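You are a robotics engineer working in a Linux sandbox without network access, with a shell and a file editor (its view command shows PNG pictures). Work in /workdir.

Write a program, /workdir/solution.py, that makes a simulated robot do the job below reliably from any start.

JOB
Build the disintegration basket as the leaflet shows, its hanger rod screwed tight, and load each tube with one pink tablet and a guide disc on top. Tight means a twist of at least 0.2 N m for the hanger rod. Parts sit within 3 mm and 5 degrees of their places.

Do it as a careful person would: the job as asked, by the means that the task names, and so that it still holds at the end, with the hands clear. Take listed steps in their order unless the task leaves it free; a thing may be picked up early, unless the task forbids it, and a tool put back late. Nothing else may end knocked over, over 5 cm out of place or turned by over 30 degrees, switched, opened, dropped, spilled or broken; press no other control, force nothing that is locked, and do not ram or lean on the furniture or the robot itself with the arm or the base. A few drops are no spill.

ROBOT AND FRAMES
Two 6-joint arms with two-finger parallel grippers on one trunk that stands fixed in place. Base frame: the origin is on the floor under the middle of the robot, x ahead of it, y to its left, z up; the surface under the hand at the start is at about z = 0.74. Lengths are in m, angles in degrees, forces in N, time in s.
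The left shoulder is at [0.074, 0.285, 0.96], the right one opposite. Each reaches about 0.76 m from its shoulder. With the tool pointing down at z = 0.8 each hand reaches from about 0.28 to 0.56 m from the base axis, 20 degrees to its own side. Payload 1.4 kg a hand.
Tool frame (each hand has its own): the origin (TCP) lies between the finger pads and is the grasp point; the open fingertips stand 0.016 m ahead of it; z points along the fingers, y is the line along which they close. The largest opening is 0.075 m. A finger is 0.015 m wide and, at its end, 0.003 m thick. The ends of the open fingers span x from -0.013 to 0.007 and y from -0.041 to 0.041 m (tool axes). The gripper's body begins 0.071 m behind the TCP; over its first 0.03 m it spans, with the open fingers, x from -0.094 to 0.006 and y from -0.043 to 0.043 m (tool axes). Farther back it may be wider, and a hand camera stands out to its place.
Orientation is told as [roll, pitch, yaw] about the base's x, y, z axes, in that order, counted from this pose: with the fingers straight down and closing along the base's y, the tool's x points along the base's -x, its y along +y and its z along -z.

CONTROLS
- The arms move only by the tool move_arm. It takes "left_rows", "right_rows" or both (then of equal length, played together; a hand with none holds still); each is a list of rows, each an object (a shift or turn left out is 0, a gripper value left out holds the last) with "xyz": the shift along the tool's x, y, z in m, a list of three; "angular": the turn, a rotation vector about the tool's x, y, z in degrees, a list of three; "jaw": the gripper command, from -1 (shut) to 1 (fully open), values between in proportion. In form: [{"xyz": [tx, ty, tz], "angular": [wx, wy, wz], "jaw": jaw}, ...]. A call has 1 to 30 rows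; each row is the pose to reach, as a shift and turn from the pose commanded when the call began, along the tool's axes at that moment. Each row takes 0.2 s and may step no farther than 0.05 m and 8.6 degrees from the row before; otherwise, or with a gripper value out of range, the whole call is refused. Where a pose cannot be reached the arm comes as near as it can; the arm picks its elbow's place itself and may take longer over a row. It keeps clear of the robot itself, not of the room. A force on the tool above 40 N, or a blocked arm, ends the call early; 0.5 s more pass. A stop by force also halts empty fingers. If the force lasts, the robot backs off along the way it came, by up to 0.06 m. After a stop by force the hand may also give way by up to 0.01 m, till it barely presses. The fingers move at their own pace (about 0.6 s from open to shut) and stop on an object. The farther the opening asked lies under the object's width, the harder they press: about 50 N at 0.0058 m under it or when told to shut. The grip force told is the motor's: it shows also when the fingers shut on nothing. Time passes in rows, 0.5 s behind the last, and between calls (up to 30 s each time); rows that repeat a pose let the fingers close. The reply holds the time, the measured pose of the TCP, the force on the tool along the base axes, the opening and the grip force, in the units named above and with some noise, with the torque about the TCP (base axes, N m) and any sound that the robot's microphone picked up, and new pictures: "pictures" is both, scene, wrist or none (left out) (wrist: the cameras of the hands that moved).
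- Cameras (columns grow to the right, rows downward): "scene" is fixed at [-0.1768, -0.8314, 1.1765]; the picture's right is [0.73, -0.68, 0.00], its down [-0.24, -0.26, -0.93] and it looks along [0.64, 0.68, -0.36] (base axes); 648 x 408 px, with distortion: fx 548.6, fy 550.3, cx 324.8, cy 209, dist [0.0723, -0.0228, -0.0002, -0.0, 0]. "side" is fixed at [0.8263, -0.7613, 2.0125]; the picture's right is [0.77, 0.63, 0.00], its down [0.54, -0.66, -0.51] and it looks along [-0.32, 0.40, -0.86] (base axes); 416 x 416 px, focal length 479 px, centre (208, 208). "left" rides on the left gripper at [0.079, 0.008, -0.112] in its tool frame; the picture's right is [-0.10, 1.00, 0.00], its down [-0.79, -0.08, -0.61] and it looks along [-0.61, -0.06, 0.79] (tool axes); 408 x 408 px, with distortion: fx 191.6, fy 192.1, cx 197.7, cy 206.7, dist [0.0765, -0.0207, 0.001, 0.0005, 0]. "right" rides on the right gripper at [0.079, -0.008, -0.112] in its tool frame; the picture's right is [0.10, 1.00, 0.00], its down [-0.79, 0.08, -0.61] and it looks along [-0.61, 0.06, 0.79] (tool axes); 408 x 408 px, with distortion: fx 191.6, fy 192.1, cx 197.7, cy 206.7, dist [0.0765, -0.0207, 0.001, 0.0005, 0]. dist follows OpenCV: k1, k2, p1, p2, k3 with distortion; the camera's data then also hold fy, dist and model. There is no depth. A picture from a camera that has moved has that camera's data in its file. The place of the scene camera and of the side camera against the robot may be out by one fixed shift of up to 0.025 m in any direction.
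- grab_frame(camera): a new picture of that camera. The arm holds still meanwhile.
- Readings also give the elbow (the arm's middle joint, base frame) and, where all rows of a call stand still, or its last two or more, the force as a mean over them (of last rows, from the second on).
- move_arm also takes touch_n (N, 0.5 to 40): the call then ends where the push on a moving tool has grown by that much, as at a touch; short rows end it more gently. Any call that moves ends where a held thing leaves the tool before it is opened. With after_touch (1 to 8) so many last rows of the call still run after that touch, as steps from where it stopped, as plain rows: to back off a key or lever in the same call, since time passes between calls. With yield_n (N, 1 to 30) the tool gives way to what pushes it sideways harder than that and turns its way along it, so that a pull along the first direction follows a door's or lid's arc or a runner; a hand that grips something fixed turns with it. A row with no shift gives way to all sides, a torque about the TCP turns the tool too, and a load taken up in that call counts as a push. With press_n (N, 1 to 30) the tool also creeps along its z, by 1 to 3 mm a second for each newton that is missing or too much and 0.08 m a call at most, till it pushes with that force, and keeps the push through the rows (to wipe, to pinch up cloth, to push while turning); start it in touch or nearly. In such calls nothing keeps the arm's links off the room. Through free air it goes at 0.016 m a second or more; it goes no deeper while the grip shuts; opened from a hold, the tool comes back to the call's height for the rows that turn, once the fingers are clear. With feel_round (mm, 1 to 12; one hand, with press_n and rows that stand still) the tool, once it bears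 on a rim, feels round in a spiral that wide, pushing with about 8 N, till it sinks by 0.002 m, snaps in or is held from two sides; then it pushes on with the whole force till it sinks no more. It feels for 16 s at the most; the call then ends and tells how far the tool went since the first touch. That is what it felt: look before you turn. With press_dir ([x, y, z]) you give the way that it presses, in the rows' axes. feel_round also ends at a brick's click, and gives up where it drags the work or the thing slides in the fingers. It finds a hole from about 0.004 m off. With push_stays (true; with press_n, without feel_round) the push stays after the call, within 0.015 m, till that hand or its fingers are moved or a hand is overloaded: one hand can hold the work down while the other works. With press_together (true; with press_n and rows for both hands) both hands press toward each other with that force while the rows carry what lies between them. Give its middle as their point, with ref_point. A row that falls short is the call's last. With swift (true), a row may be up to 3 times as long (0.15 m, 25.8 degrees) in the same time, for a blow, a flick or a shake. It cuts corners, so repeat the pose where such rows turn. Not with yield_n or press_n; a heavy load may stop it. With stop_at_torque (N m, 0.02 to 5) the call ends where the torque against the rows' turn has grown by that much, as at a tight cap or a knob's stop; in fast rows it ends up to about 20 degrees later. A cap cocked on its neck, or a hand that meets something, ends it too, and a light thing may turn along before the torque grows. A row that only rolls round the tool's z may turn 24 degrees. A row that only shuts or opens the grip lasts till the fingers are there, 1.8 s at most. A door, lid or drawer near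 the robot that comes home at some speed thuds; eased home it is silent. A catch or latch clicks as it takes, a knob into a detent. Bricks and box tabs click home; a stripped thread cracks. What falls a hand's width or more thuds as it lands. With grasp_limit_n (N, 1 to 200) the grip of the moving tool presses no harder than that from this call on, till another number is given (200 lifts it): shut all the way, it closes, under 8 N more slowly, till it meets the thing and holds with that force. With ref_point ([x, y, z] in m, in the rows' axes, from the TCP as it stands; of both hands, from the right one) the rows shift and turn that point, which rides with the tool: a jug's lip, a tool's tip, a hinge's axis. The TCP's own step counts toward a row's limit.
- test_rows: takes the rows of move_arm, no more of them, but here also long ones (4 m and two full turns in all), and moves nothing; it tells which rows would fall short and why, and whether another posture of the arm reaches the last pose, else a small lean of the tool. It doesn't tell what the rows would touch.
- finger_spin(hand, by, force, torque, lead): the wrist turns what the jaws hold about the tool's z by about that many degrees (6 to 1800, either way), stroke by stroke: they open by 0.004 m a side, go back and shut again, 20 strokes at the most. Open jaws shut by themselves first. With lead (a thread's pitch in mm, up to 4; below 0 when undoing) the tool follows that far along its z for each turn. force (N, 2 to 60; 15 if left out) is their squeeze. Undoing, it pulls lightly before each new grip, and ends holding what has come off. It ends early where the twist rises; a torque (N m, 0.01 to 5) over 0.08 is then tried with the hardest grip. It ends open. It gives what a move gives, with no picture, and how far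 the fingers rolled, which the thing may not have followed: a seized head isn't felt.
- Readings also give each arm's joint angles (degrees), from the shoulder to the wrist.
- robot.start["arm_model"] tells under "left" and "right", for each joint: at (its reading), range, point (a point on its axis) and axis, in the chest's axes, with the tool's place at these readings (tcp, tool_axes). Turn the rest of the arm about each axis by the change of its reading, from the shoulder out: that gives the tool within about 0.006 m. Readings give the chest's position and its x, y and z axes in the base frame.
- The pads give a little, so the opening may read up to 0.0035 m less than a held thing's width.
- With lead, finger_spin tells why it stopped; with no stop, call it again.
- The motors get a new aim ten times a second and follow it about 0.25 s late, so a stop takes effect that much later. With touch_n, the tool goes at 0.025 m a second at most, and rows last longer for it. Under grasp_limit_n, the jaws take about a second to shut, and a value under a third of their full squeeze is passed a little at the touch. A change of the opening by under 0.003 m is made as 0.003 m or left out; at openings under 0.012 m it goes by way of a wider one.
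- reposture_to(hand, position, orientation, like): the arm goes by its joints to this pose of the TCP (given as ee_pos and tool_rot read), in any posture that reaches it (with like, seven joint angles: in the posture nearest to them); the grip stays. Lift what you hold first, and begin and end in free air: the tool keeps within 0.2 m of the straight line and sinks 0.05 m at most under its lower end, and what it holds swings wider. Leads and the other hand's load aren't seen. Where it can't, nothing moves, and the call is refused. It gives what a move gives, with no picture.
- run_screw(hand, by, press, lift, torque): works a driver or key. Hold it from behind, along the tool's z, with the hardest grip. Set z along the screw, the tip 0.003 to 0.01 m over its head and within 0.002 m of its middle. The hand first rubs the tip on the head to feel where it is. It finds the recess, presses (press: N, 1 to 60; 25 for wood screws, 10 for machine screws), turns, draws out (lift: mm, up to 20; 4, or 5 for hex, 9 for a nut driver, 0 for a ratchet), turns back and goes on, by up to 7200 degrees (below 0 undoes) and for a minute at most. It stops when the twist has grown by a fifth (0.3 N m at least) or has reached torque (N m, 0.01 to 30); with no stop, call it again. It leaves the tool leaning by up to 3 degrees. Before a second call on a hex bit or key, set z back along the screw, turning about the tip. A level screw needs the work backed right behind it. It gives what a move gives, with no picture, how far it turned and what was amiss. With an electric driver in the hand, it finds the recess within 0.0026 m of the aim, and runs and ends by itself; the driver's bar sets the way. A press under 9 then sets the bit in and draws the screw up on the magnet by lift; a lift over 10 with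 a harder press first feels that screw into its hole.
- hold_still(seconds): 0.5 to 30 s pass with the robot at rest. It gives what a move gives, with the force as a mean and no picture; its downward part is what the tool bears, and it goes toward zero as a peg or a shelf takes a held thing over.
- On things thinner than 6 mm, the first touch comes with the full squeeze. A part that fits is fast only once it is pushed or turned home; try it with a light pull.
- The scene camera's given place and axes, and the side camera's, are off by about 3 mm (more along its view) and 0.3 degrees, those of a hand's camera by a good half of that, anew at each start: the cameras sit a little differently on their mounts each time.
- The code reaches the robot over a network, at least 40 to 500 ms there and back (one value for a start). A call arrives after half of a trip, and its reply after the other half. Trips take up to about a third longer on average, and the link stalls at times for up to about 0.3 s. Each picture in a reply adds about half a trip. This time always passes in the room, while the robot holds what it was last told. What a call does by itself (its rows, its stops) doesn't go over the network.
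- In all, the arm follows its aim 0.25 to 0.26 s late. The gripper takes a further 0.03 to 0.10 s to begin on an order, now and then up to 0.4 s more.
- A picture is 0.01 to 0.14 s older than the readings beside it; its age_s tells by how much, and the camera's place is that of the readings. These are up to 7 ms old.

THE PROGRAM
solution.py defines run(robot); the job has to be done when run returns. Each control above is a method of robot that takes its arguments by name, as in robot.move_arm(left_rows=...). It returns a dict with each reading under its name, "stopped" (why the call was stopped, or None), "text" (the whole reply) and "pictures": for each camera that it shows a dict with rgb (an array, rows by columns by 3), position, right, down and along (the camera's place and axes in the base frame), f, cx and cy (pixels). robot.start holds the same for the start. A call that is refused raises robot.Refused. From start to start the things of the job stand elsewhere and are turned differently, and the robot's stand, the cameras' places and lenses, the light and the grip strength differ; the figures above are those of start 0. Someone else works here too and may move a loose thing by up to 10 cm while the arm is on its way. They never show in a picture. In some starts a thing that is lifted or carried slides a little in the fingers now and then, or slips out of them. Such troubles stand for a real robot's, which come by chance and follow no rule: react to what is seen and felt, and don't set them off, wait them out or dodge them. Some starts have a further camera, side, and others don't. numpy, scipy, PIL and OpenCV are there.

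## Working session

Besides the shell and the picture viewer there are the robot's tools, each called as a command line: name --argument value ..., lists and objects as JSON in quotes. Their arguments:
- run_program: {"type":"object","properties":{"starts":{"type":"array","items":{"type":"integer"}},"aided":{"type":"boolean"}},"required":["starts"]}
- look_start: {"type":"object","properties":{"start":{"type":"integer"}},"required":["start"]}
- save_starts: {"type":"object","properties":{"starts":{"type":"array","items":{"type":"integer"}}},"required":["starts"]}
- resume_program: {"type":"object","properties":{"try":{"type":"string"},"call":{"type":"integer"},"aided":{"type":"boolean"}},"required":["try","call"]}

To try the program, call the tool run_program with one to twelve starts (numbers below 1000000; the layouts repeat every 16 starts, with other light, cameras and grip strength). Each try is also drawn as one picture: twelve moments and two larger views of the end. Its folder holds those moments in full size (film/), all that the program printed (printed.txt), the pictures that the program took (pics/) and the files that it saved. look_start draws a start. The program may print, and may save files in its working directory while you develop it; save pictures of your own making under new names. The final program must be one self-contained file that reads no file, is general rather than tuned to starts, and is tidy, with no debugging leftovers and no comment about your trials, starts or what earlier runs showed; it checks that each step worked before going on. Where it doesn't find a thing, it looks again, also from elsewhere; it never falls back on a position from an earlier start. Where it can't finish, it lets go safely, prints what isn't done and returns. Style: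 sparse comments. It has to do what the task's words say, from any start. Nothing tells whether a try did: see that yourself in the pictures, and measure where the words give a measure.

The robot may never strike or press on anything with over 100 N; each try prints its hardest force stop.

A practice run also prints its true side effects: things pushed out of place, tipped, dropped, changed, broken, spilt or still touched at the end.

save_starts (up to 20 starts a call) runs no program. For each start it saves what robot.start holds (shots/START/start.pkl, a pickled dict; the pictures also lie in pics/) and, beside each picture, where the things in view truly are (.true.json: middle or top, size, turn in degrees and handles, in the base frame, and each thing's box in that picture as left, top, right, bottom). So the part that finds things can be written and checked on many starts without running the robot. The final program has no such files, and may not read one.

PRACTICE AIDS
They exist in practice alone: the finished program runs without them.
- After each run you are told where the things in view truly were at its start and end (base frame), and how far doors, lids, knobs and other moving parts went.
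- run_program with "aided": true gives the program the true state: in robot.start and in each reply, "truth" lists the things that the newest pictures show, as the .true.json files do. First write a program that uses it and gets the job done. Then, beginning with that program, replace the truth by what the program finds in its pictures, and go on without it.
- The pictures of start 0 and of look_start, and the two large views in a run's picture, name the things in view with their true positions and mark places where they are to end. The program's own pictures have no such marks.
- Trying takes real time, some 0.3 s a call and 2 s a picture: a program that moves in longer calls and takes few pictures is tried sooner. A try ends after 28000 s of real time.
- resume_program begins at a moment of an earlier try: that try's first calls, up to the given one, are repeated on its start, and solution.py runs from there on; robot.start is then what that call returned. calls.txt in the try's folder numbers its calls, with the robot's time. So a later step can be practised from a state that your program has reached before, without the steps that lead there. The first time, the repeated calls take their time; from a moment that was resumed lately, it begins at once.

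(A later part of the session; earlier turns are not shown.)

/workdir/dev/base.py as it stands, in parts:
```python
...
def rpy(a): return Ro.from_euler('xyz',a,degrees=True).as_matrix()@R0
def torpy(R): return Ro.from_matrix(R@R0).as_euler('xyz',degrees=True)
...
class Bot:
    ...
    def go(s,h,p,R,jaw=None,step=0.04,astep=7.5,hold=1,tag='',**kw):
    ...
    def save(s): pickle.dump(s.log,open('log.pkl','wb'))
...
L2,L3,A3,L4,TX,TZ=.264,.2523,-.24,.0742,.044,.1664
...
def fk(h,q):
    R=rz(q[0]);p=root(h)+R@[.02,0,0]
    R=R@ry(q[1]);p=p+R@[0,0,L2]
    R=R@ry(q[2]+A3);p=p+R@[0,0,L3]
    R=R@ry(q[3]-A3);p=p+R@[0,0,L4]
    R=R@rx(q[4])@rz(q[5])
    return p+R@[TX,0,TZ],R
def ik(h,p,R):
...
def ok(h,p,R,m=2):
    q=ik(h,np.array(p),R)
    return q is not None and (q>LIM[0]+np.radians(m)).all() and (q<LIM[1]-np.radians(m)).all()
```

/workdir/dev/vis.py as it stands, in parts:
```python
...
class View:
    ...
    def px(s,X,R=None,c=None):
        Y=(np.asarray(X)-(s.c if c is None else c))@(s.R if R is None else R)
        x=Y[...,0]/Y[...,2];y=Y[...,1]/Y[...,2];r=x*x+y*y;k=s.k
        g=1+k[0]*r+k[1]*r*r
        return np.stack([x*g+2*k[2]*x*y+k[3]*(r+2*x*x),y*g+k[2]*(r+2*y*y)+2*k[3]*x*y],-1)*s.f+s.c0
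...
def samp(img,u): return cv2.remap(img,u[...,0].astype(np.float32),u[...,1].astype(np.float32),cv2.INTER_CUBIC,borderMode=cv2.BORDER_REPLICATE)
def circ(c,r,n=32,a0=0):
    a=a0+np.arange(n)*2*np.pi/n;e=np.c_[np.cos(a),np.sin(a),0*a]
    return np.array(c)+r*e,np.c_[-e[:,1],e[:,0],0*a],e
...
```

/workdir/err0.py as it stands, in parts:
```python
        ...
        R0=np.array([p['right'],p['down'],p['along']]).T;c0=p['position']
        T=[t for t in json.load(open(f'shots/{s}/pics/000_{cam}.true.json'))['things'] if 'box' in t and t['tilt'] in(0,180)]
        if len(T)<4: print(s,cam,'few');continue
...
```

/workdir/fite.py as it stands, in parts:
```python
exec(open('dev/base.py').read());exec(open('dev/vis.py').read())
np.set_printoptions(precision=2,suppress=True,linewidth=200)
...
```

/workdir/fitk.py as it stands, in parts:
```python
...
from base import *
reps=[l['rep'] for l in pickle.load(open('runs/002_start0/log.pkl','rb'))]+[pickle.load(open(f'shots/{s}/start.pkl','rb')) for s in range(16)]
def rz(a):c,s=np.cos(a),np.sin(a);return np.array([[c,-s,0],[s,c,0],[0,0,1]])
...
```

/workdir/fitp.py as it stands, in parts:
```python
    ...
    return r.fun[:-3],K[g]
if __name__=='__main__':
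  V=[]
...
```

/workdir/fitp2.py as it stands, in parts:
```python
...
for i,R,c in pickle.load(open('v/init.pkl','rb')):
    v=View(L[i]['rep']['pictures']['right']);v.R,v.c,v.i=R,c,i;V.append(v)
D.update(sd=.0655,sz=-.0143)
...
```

```bash
cd /workdir; grep '>>' runs/004_start0/printed.txt
```

```text
>> go 6.0 [ 0.9 -0.1  3.8] [-0.1  -0.26 -0.36  0.31 -0.09  0.28] [7.2, 2.4, 1.2]
>> hold 7.1 [ 1.  -0.5  3.5] [-0.15 -0.14 -0.52  0.45 -0.11  0.24] [-0.1, 0.1, 0.5]
>> hold 8.2 [ 1.  -0.5  3.4] [-0.15 -0.13 -0.5   0.43 -0.11  0.24] [0.7, -0.9, 0.2]
>> hold 9.2 [ 0.9 -0.5  3.4] [-0.14 -0.16 -0.45  0.41 -0.11  0.24] [1.5, 0.4, 0.5]
>> hold 10.3 [ 0.9 -0.5  3.4] [-0.14 -0.16 -0.45  0.41 -0.11  0.24] [0.7, 0.4, 1.2]
>> hold 11.4 [ 0.9 -0.5  3.3] [-0.14 -0.16 -0.43  0.39 -0.11  0.24] [1.1, 0.0, 0.0]
>> hold 12.6 [ 0.9 -0.5  3.3] [-0.14 -0.16 -0.43  0.39 -0.11  0.24] [1.1, 0.4, 1.0]
>> hold 13.7 [ 0.8 -0.5  3.3] [-0.14 -0.19 -0.38  0.37 -0.11  0.24] [1.0, 0.1, 0.6]
>> hold 14.8 [ 0.9 -0.4  3. ] [-0.13 -0.14 -0.4   0.34 -0.1   0.25] [1.7, 0.3, 0.9]
>> hold10 25.4 [ 0.7 -0.3  2.7] [-0.11 -0.05 -0.51  0.46 -0.1   0.27] [0.1, -0.1, 0.5]
>> still row 26.2 [ 0.7 -0.3  2.7] [-0.11 -0.05 -0.51  0.46 -0.1   0.27] [0.1, 0.6, 1.4]
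>> still row 27.0 [ 0.7 -0.3  2.7] [-0.12 -0.05 -0.51  0.46 -0.14  0.17] [0.0, -0.2, 0.3]
>> still row 27.8 [ 0.7 -0.3  2.7] [-0.12 -0.05 -0.51  0.46 -0.14  0.17] [0.8, -0.1, 1.4]
>> still row 28.6 [ 0.7 -0.3  2.6] [-0.12 -0.05 -0.49  0.44 -0.14  0.17] [0.5, -0.6, 1.4]
>> still row 29.4 [ 0.6 -0.3  2.6] [-0.11 -0.08 -0.44  0.41 -0.13  0.17] [-0.2, -0.1, -0.3]
>> still row 30.2 [ 0.6 -0.3  2.6] [-0.11 -0.08 -0.44  0.41 -0.13  0.17] [0.4, -0.9, 1.0]
>> still row 31.0 [ 0.6 -0.3  2.6] [-0.11 -0.08 -0.44  0.41 -0.13  0.17] [0.4, -0.4, 1.4]
>> still row 31.9 [ 0.6 -0.3  2.6] [-0.11 -0.08 -0.44  0.41 -0.13  0.17] [0.1, -0.3, 1.2]
>> still rows 38.5 [ 0.6 -0.4  2.5] [-0.09 -0.08 -0.41  0.39 -0.03  0.2 ] [-0.3, 0.0, 0.9]
>> 1mm 39.3 [0.3 0.2 2.5] [-0.01 -0.1  -0.37  0.37  0.    0.27] [-2.3, -0.1, 0.4]
>> 1mm 40.1 [ 1.  -0.6  3.5] [-0.13 -0.15 -0.49  0.44 -0.04  0.16] [0.1, -0.5, 0.3]
>> 1mm 41.0 [0.4 0.1 3.1] [-0.03 -0.23 -0.25  0.29 -0.    0.25] [1.5, -0.5, -0.2]
>> 1mm 41.8 [ 1.2 -0.3  3.7] [-0.1  -0.2  -0.43  0.33 -0.03  0.18] [1.3, 0.1, 0.7]
>> 1mm 42.6 [1.2 0.  4.4] [-0.07 -0.19 -0.6   0.5  -0.02  0.21] [1.0, 1.1, 0.8]
>> 1mm 43.4 [ 0.2 -0.5  2.2] [-0.09 -0.2  -0.12  0.22 -0.02  0.2 ] [0.7, 0.2, 0.6]
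>> 1mm 44.2 [ 0.4 -0.9  3. ] [-0.14 -0.22 -0.27  0.39 -0.04  0.15] [-0.6, 0.0, 0.7]
>> 1mm 45.0 [ 0.4 -0.7  3.6] [-0.11 -0.23 -0.4   0.52 -0.03  0.17] [-1.9, -1.0, 0.2]
>> 1mm 45.8 [ 0.9 -0.3  4. ] [-0.09 -0.19 -0.54  0.53 -0.02  0.19] [-0.2, -0.6, 0.0]
>> 1mm 46.6 [ 0.7 -0.1  4.2] [-0.06 -0.35 -0.27  0.33 -0.01  0.22] [1.0, -0.4, 0.5]
>> 1mm 47.4 [0.8 0.1 4.7] [-0.04 -0.33 -0.43  0.46 -0.01  0.24] [1.4, 0.2, 1.5]
>> 1mm 48.2 [1.  0.3 5. ] [-0.03 -0.27 -0.61  0.58 -0.04  0.15] [0.5, 0.9, 1.0]
>> 1mm 49.0 [1.  0.3 6. ] [-0.03 -0.31 -0.76  0.77 -0.04  0.15] [-0.4, 0.3, 1.2]
>> 1mm 49.8 [1.1 0.1 5.6] [-0.06 -0.41 -0.47  0.48 -0.01  0.23] [0.7, 0.3, 0.4]
>> 1mm 50.6 [ 0.7 -0.3  4.4] [-0.08 -0.4  -0.24  0.34 -0.02  0.2 ] [1.3, -0.3, 0.2]
>> 1mm 51.4 [ 0.8 -0.5  5. ] [-0.11 -0.42 -0.34  0.45 -0.03  0.18] [-1.2, -0.4, 0.7]
>> 1mm 52.2 [ 0.8 -0.4  4.8] [-0.1  -0.52 -0.09  0.21 -0.02  0.19] [2.2, 1.4, 1.0]
>> 1mm 53.1 [ 0.6 -0.1  5.5] [-0.06 -0.46 -0.37  0.54 -0.05  0.13] [0.0, -0.8, 1.4]
>> 1mm 53.9 [ 1.  -0.1  5.1] [-0.07 -0.34 -0.5   0.54 -0.02  0.21] [-0.9, 0.1, -0.5]
>> 1mm 54.7 [ 1.2 -0.1  5.1] [-0.08 -0.29 -0.59  0.58 -0.02  0.2 ] [-0.4, -0.1, 0.7]
>> slow5mm 58.5 [ 0.4 -0.3  0.3] [-0.08  0.48 -0.97  0.8  -0.03  0.21] [2.7, 1.5, 0.5]
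>> slow5mm 61.1 [-0.2 -0.3 -0.8] [-0.05  0.31 -0.43  0.42 -0.06  0.14] [6.9, 2.6, 0.8]
>> slow5mm 63.6 [-0.3 -0.8 -0.9] [-0.1   0.36 -0.5   0.54 -0.07  0.09] [-6.6, -1.8, -1.5]
>> slow5mm 66.2 [ 0.6 -0.4  1.4] [-0.1   0.2  -0.7   0.6  -0.07  0.1 ] [1.4, 0.4, 0.0]
>> slow5mm 68.8 [0.8 0.3 2.4] [-0.03  0.04 -0.61  0.46 -0.04  0.16] [1.4, 1.1, 1.3]
>> slow5mm 71.5 [ 0.2 -0.3  2.6] [-0.07 -0.09 -0.44  0.52 -0.05  0.12] [-0.6, 0.2, 0.0]
>> slow5mm 75.0 [0.9 0.  1.9] [-0.06  0.37 -1.11  0.84 -0.06  0.13] [1.3, 0.7, 0.3]
>> slow5mm 77.6 [0.8 0.  1.4] [-0.06  0.33 -0.93  0.7  -0.05  0.13] [2.4, 0.6, 1.1]
>> slow5mm 80.2 [0.5 0.2 1.9] [-0.03  0.24 -0.88  0.74 -0.04  0.16] [1.5, 0.6, 0.5]
>> slow5mm 82.8 [ 1.1 -0.4  2.7] [-0.12  0.18 -0.94  0.76 -0.07  0.08] [1.4, 0.6, 0.1]
>> slow5mm 85.4 [ 1.3 -0.1  4. ] [-0.09 -0.04 -0.81  0.65 -0.06  0.1 ] [1.6, 2.1, 1.1]
>> slow5mm 88.0 [1.2 0.  4.2] [-0.08 -0.09 -0.77  0.66 -0.05  0.12] [-0.4, 0.2, 1.1]
>> plain 90.0 [ 0.92 -0.2   1.48] [-0.08  0.19 -0.69  0.49 -0.03  0.2 ] [2.2, 1.4, 0.5]
>> dither 95.6 [0.82 0.3  1.78] [-0.06  0.21 -0.78  0.57 -0.15  0.13] [3.0, 1.4, 0.1]
>> plain 97.6 [0.69 0.61 0.02] [-0.03  0.38 -0.7   0.42 -0.18  0.07] [5.8, 2.5, 1.4]
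>> dither 103.2 [1.59 0.71 2.42] [ 0.01  0.2  -0.88  0.48 -0.03 -0.09] [6.4, 2.9, 1.7]
>> plain 105.2 [ 2.49 -0.24  6.01] [-0.13 -0.12 -1.08  0.69 -0.07 -0.22] [-0.4, 0.0, 1.2]
>> dither 110.8 [-0.01  0.36  1.11] [ 0.    0.13 -0.51  0.48 -0.1   0.01] [-1.5, -0.7, -0.4]
>> plain 112.8 [-0.3   0.87 -2.92] [ 0.1   0.71 -0.7   0.48  0.03  0.1 ] [3.0, 1.4, -0.4]
>> dither 118.4 [0.9  1.67 2.78] [ 0.08  0.2  -0.97  0.67 -0.17  0.07] [2.7, 0.6, 1.1]
>> plain 120.4 [-1.42 -1.44 -5.46] [-0.17  1.1  -0.9   1.   -0.28 -0.15] [3.5, 1.1, -0.6]
>> dither 126.0 [ 1.18 -1.24  0.04] [-0.18  0.18 -0.33  0.15 -0.03 -0.08] [-9.0, -3.4, -0.9]
>> plain 128.1 [-0.    1.53  2.85] [ 0.17  0.06 -0.76  0.7   0.09  0.25] [0.7, 0.6, -0.6]
>> dither 133.7 [2.1  0.93 3.35] [ 0.02  0.19 -1.07  0.57  0.01  0.01] [-0.4, -1.0, -0.3]
>> servo [-2.17  1.03 -5.09]
>> servo [1.13 0.63 1.91]
>> servo [-0.17  1.33  1.41]
>> servo [ 0.33 -1.47 -0.69]
>> servo [ 0.13 -1.17 -0.59]
>> servo [ 0.53 -0.47  1.41]
>> servo [-1.4  -1.7  -7.35]
>> servo [0.5  0.1  1.55]
>> servo [0.6  0.   1.45]
>> servo [-0.    0.4   0.55]
>> servo [-0.6   0.4  -0.65]
>> servo [-0.5  -0.5  -0.55]
>> servo [-2.19 -0.12 -5.23]
>> servo [0.71 0.48 2.17]
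>> servo [1.71 0.48 3.47]
>> servo [-2.09 -0.72 -4.83]
>> servo [0.51 0.08 1.77]
>> servo [0.11 0.78 1.07]
>> servo [0.33 0.73 2.56]
>> servo [0.23 0.43 2.16]
>> servo [-1.67 -0.57 -2.14]
>> servo [ 0.33 -0.07 -0.24]
>> servo [0.63 0.13 0.26]
>> servo [0.53 0.23 0.36]
>> servo [-0.83  0.37 -0.38]
>> servo [-0.73  0.17 -0.38]
>> servo [0.97 0.67 1.92]
>> servo [-0.13 -0.13 -0.68]
>> servo [-0.23 -0.23 -0.98]
>> servo [-0.43 -0.33 -0.78]
```

```bash
cd /workdir; cat > maps.py <<'EOF'
exec(open('dev/base.py').read());exec(open('dev/vis.py').read())
import json
def truecam(s,cam):
    d=pickle.load(open(f'shots/{s}/start.pkl','rb'));v=View(d['pictures'][cam])
    T=[t for t in json.load(open(f'shots/{s}/pics/000_{cam}.true.json'))['things'] if 'box' in t and t['tilt'] in(0,180)]
    def res(x):
        R=Ro.from_rotvec(x[:3]).as_matrix()@v.R0;c=v.cr+x[3:];out=[]
        for t in T:
            r=t['size'][0]/2;h=t['size'][2]/2
            X=np.vstack([circ([0,0,z],r,24)[0] for z in(-h,h)])+t['centre'];u=v.px(X,R,c)
            out+=list(np.r_[u.min(0),u.max(0)]+np.array([.5,.5,.5,.5])*0-np.array(t['box']))
        return np.r_[out,x[3:]/0.02,x[:3]/(.005 if cam in('scene','side') else .1)]
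    r=least_squares(res,np.zeros(6),loss='cauchy');v.R=Ro.from_rotvec(r.x[:3]).as_matrix()@v.R0;v.c=v.cr+r.x[3:]
    return v
if __name__=='__main__':
  ims=[]
  for s in range(16):
    v=truecam(s,'side')
    X,Y=np.meshgrid(np.arange(.9,.1,-.0025),np.arange(.65,-.65,-.0025),indexing='ij')
    im=samp(v.rgb,v.px(np.stack([X,Y,X*0+.76],-1))).clip(0,255).astype(np.uint8)
    w=lambda x,y:(int((.65-y)/.0025),int((.9-x)/.0025))
    for y in(.3,-.3):
        for r in(.46,.6): cv2.circle(im,w(.06,y),int(r/.0025),(255,255,0) if r<.5 else (255,0,0),1)
    cv2.putText(im,str(s),(5,20),0,.7,(255,255,0),2);ims.append(im)
  cv2.imwrite('v/a.png',np.vstack([np.hstack(ims[k*4:k*4+4]) for k in range(4)])[...,::-1])
EOF
python3 maps.py
```

```text
(no output)
```

View /workdir/v/a.png

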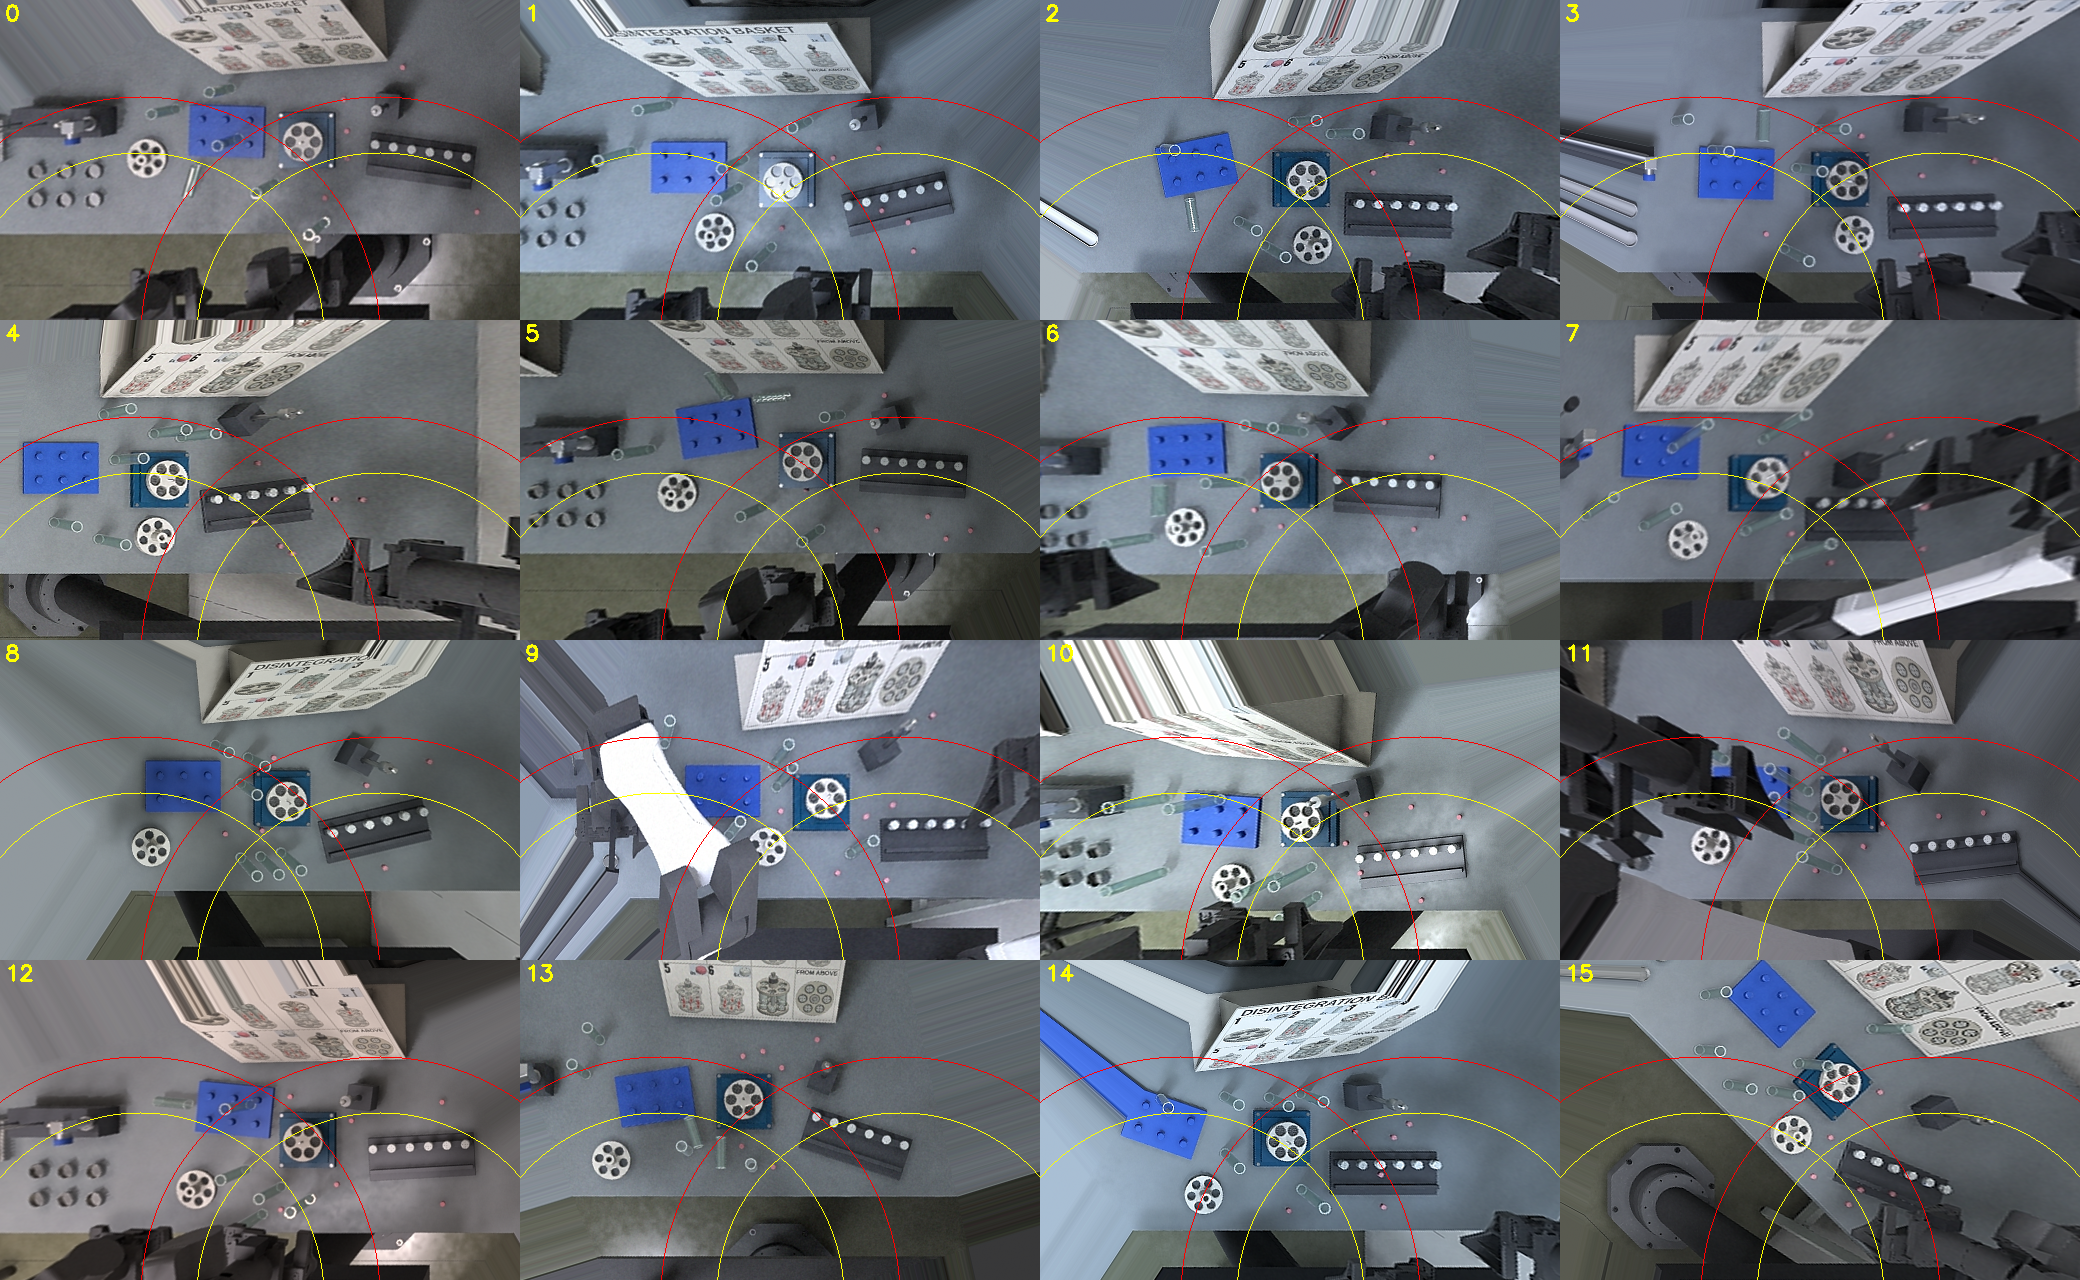

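```bash
cd /workdir
cat > dev/e4.py <<'EOF'
def run(robot):
    b=Bot(robot)
    def jgo(h,p,R,**kw):
        assert ok(h,p,R),(p,torpy(R))
        q0=ik(h,*b.cmd[h]);q1=ik(h,np.array(p),R);n=int(np.abs(q1-q0).max()/.3)+1
        for k in range(1,n): b.go(h,*fk(h,q0+(q1-q0)*k/n),hold=0)
        return b.go(h,p,R,**kw)
    sc=robot.start['pictures']['scene'];al,dn,rt=sc['along'],sc['down'],sc['right']
    P=sc['position']+al*.36+dn*.03
    z=np.array([0,0,-1.]);f=np.cross(rt,z);f*=np.sign(f@al)
    for nm,x in(('side',-rt),('front',f),('back',-f),('side2',rt)):
        R=np.c_[x,np.cross(z,x),z]
        for jaw in(-.3,):
            if ok('right',P,R): jgo('right',P,R,jaw=jaw,pictures='both',tag=nm,hold=3)
    for jaw in(1,.5,0,-.5,-1):
        jgo('left',[.36,.32,.84],rpy([0,0,0]),jaw=jaw,hold=4,pictures='wrist',tag='jaw')
    P=np.array([.497,.285,0])
    for dx,dy,z,a in[(0,0,.86,[0,-10,0]),(0.01,0,.80,[0,-5,0]),(0.03,0,.79,[0,-20,0]),(0.02,0,.80,[0,-45,0]),(0,0,.83,[0,-10,-60]),(0,0.02,.80,[0,-10,70]),(0,0,.80,[0,-35,-25])]:
        jgo('left',P+[dx,dy,z],rpy(a),jaw=1,pictures='wrist',tag='top')
    b.save()
EOF
cat dev/base.py dev/e4.py > solution.py
```

```text
(no output)
```

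run_program --starts '[0]'

```text
start 0: the program ran to its end; ended at 51 s after 40 calls; force stops 0; side effects: none; picture: runs/005_start0/film.png
truly, at the start (base frame, m): basket tube middle [0.68, 0.086, 0.779], turned 146.0 degrees; pink test tablet middle [0.734, -0.351, 0.743], turned -115.0 degrees; guide disc middle [0.542, -0.288, 0.759], turned -98.0 degrees; basket tube middle [0.439, -0.025, 0.779], turned 42.0 degrees; pink test tablet middle [0.368, -0.539, 0.743], turned -32.0 degrees; guide disc middle [0.536, -0.334, 0.759], turned -98.0 degrees; basket tube middle [0.34, -0.152, 0.779], turned 23.0 degrees; pink test tablet middle [0.504, -0.211, 0.743], turned -119.0 degrees; guide disc middle [0.529, -0.379, 0.759], turned -98.0 degrees; basket tube middle [0.628, 0.224, 0.779], turned -88.0 degrees; pink test tablet middle [0.573, -0.21, 0.743], turned 88.0 degrees; guide disc middle [0.523, -0.425, 0.759], turned -98.0 degrees; basket tube middle [0.448, 0.175, 0.753], turned -107.0 degrees; pink test tablet middle [0.404, -0.155, 0.743], turned 12.0 degrees; guide disc middle [0.517, -0.47, 0.759], turned -98.0 degrees; basket tube middle [0.554, 0.061, 0.787], turned 120.0 degrees
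truly, at the end (base frame, m): basket tube middle [0.68, 0.086, 0.779], turned 146.0 degrees; pink test tablet middle [0.734, -0.351, 0.743], turned -115.0 degrees; guide disc middle [0.542, -0.288, 0.759], turned -98.0 degrees; basket tube middle [0.439, -0.025, 0.779], turned 42.0 degrees; pink test tablet middle [0.368, -0.539, 0.743], turned -32.0 degrees; guide disc middle [0.536, -0.334, 0.759], turned -98.0 degrees; basket tube middle [0.34, -0.152, 0.779], turned 23.0 degrees; pink test tablet middle [0.504, -0.211, 0.743], turned -119.0 degrees; guide disc middle [0.529, -0.379, 0.759], turned -98.0 degrees; basket tube middle [0.628, 0.224, 0.779], turned -88.0 degrees; pink test tablet middle [0.573, -0.21, 0.743], turned 88.0 degrees; guide disc middle [0.523, -0.425, 0.759], turned -98.0 degrees; basket tube middle [0.448, 0.175, 0.753], turned -107.0 degrees; guide disc middle [0.517, -0.47, 0.759], turned -98.0 degrees; basket tube middle [0.554, 0.061, 0.787], turned 120.0 degrees; pink test tablet middle [0.652, -0.202, 0.743], turned 77.0 degrees
75 J [3.1, 39.4, 0.0, 88.6, 38.3, 83.9, -44.3] 
top left t 33.9 cmd [0.497 0.285 0.83 ] err [-1.1  1.9  1.7] rot [ 0.14 -0.03  0.32] F [-2.3, 1.1, 0.1] w 0.075 J [3.4, 42.1, 0.0, 80.0, 52.3, 81.8, -55.9] 
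 left t 35.1 cmd [0.4873 0.2898 0.8268] err [-0.139  -2.0496  2.2522] rot [-0.28 -0.22 -0.47] F [-3.8, 0.4, 0.3] w 0.075 J [3.0, 42.5, 0.0, 80.0, 52.0, 83.5, -40.9] 
 left t 36.3 cmd [0.4799 0.2922 0.8238] err [ 0.3722 -1.325   2.521 ] rot [-0.21 -0.32 -0.03] F [6.9, -0.7, 0.2] w 0.075 J [2.1, 42.7, 0.0, 80.5, 51.3, 85.8, -25.1] 
 left t 37.5 cmd [0.4754 0.2929 0.8205] err [ 0.6431 -1.0304  2.4544] rot [-0.19 -0.32 -0.26] F [-3.3, 0.1, 1.5] w 0.075 J [1.4, 43.0, 0.0, 80.8, 50.9, 88.0, -9.9] 
 left t 38.7 cmd [0.474  0.2929 0.817 ] err [ 1.0401 -1.017   2.7143] rot [-0.16 -0.39 -0.38] F [8.5, -0.5, -0.4] w 0.075 J [0.7, 43.4, 0.0, 81.0, 50.5, 90.3, 5.4] 
 left t 39.9 cmd [0.4758 0.2932 0.813 ] err [ 0.712  -1.3977  2.7564] rot [-0.19 -0.24 -0.4 ] F [-4.4, 0.1, 0.1] w 0.075 J [-0.1, 43.7, 0.0, 81.3, 50.2, 92.4, 20.8] 
 left t 41.1 cmd [0.4806 0.2948 0.8088] err [ 0.7932 -0.8577  2.524 ] rot [ 0.03 -0.46 -0.4 ] F [2.1, -1.0, 0.4] w 0.075 J [-0.8, 43.9, 0.0, 82.0, 49.4, 94.8, 36.2] 
 left t 42.3 cmd [0.4879 0.2985 0.8043] err [ 0.1825 -1.5661  2.1547] rot [-0.02 -0.29 -0.43] F [7.1, -0.5, 0.2] w 0.075 J [-1.5, 44.2, 0.0, 82.4, 49.0, 97.0, 51.6] 
top left t 43.7 cmd [0.497 0.305 0.8  ] err [ 0.4 -1.9  2.1] rot [-0.16 -0.15 -0.23] F [-4.6, -0.5, 0.9] w 0.075 J [-2.2, 44.8, 0.0, 82.4, 48.9, 99.0, 67.2] 
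 left t 44.9 cmd [0.4939 0.2975 0.7978] err [-0.6593  0.0631 -2.2397] rot [0.09 0.35 0.45] F [3.8, -0.3, -0.3] w 0.075 J [-2.2, 42.9, 0.0, 87.7, 41.3, 95.4, 52.8] 
 left t 46.1 cmd [0.4913 0.2926 0.7961] err [-0.2326  1.1668 -2.1763] rot [0.46 0.68 0.45] F [3.7, 0.0, -1.0] w 0.075 J [-2.1, 40.6, 0.0, 92.5, 34.3, 91.8, 37.8] 
 left t 47.3 cmd [0.4901 0.2897 0.7949] err [-0.6839  1.1726 -2.2508] rot [0.24 0.43 0.35] F [6.1, 0.9, -0.8] w 0.075 J [-2.0, 38.0, 0.0, 98.1, 26.3, 87.6, 22.7] 
 left t 48.5 cmd [0.4906 0.2881 0.7946] err [-1.2823  0.8326 -2.4111] rot [0.23 0.71 0.5 ] F [2.3, 0.8, -0.3] w 0.075 J [-1.8, 35.5, 0.0, 103.3, 19.2, 83.6, 8.0] 
 left t 49.7 cmd [0.493  0.2868 0.7961] err [-0.5756  0.3122 -1.7512] rot [0.13 0.49 0.35] F [8.0, 1.3, -2.7] w 0.075 J [-1.6, 32.9, 0.0, 108.7, 11.4, 79.5, -7.0] 
top left t 51.1 cmd [0.497 0.285 0.8  ] err [-1.3  0.8 -2.2] rot [-0.09  0.59  0.27] F [-0.5, -0.6, -0.4] w 0.075 J [-1.6, 30.5, 0.0, 114.1, 3.9, 75.1, -22.0]
```

```bash
cd /workdir; cat > t.py <<'EOF'
exec(open('maps.py').read().split("if __name__")[0])
L=pickle.load(open('runs/005_start0/log.pkl','rb'))
v0=truecam(0,'scene');ims=[]
for l in L:
    if l['tag'] in('side','front','back','side2'):
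        r=l['rep'];v=View(r['pictures']['scene']);v.R,v.c=v0.R,v0.c
        q=ik('right',np.array(r['right_ee_pos']),rpy(r['right_tool_rot']))+np.radians([.9,.24,.12,2.47,1.05,-1.12])
        p,R=fk('right',q);s=.0003
        A,Z=np.meshgrid(np.arange(-.12,.12,s),np.arange(-.2,.03,s))
        X=np.stack([A,A*0,Z] if 'side' in l['tag'] else [A*0,A,Z],-1)
        im=(255*(samp(v.rgb,v.px(X@R.T+p)).clip(0,255)/255)**.6).astype(np.uint8)
        for a in np.arange(-.12,.12,.02):
            cv2.line(im,(int((a+.12)/s),0),(int((a+.12)/s),2000),(255,255,0) if abs(a)<1e-6 else (120,120,200),1);cv2.putText(im,str(round(a*1000)),(int((a+.12)/s),12),0,.4,(255,0,0))
        for a in np.arange(-.2,.03,.02):
            cv2.line(im,(0,int((a+.2)/s)),(2000,int((a+.2)/s)),(255,255,0) if abs(a)<1e-6 else (120,120,200),1);cv2.putText(im,str(round(a*1000)),(0,int((a+.2)/s)),0,.4,(255,0,0))
        print(l['tag'],r['right_width']);ims.append(im)
while len(ims)%2:ims.append(ims[0]*0)
cv2.imwrite('v/a.png',np.vstack([np.hstack(ims[k:k+2]) for k in range(0,len(ims),2)])[...,::-1])
EOF
python3 t.py
```

```text
side 0.0262
```

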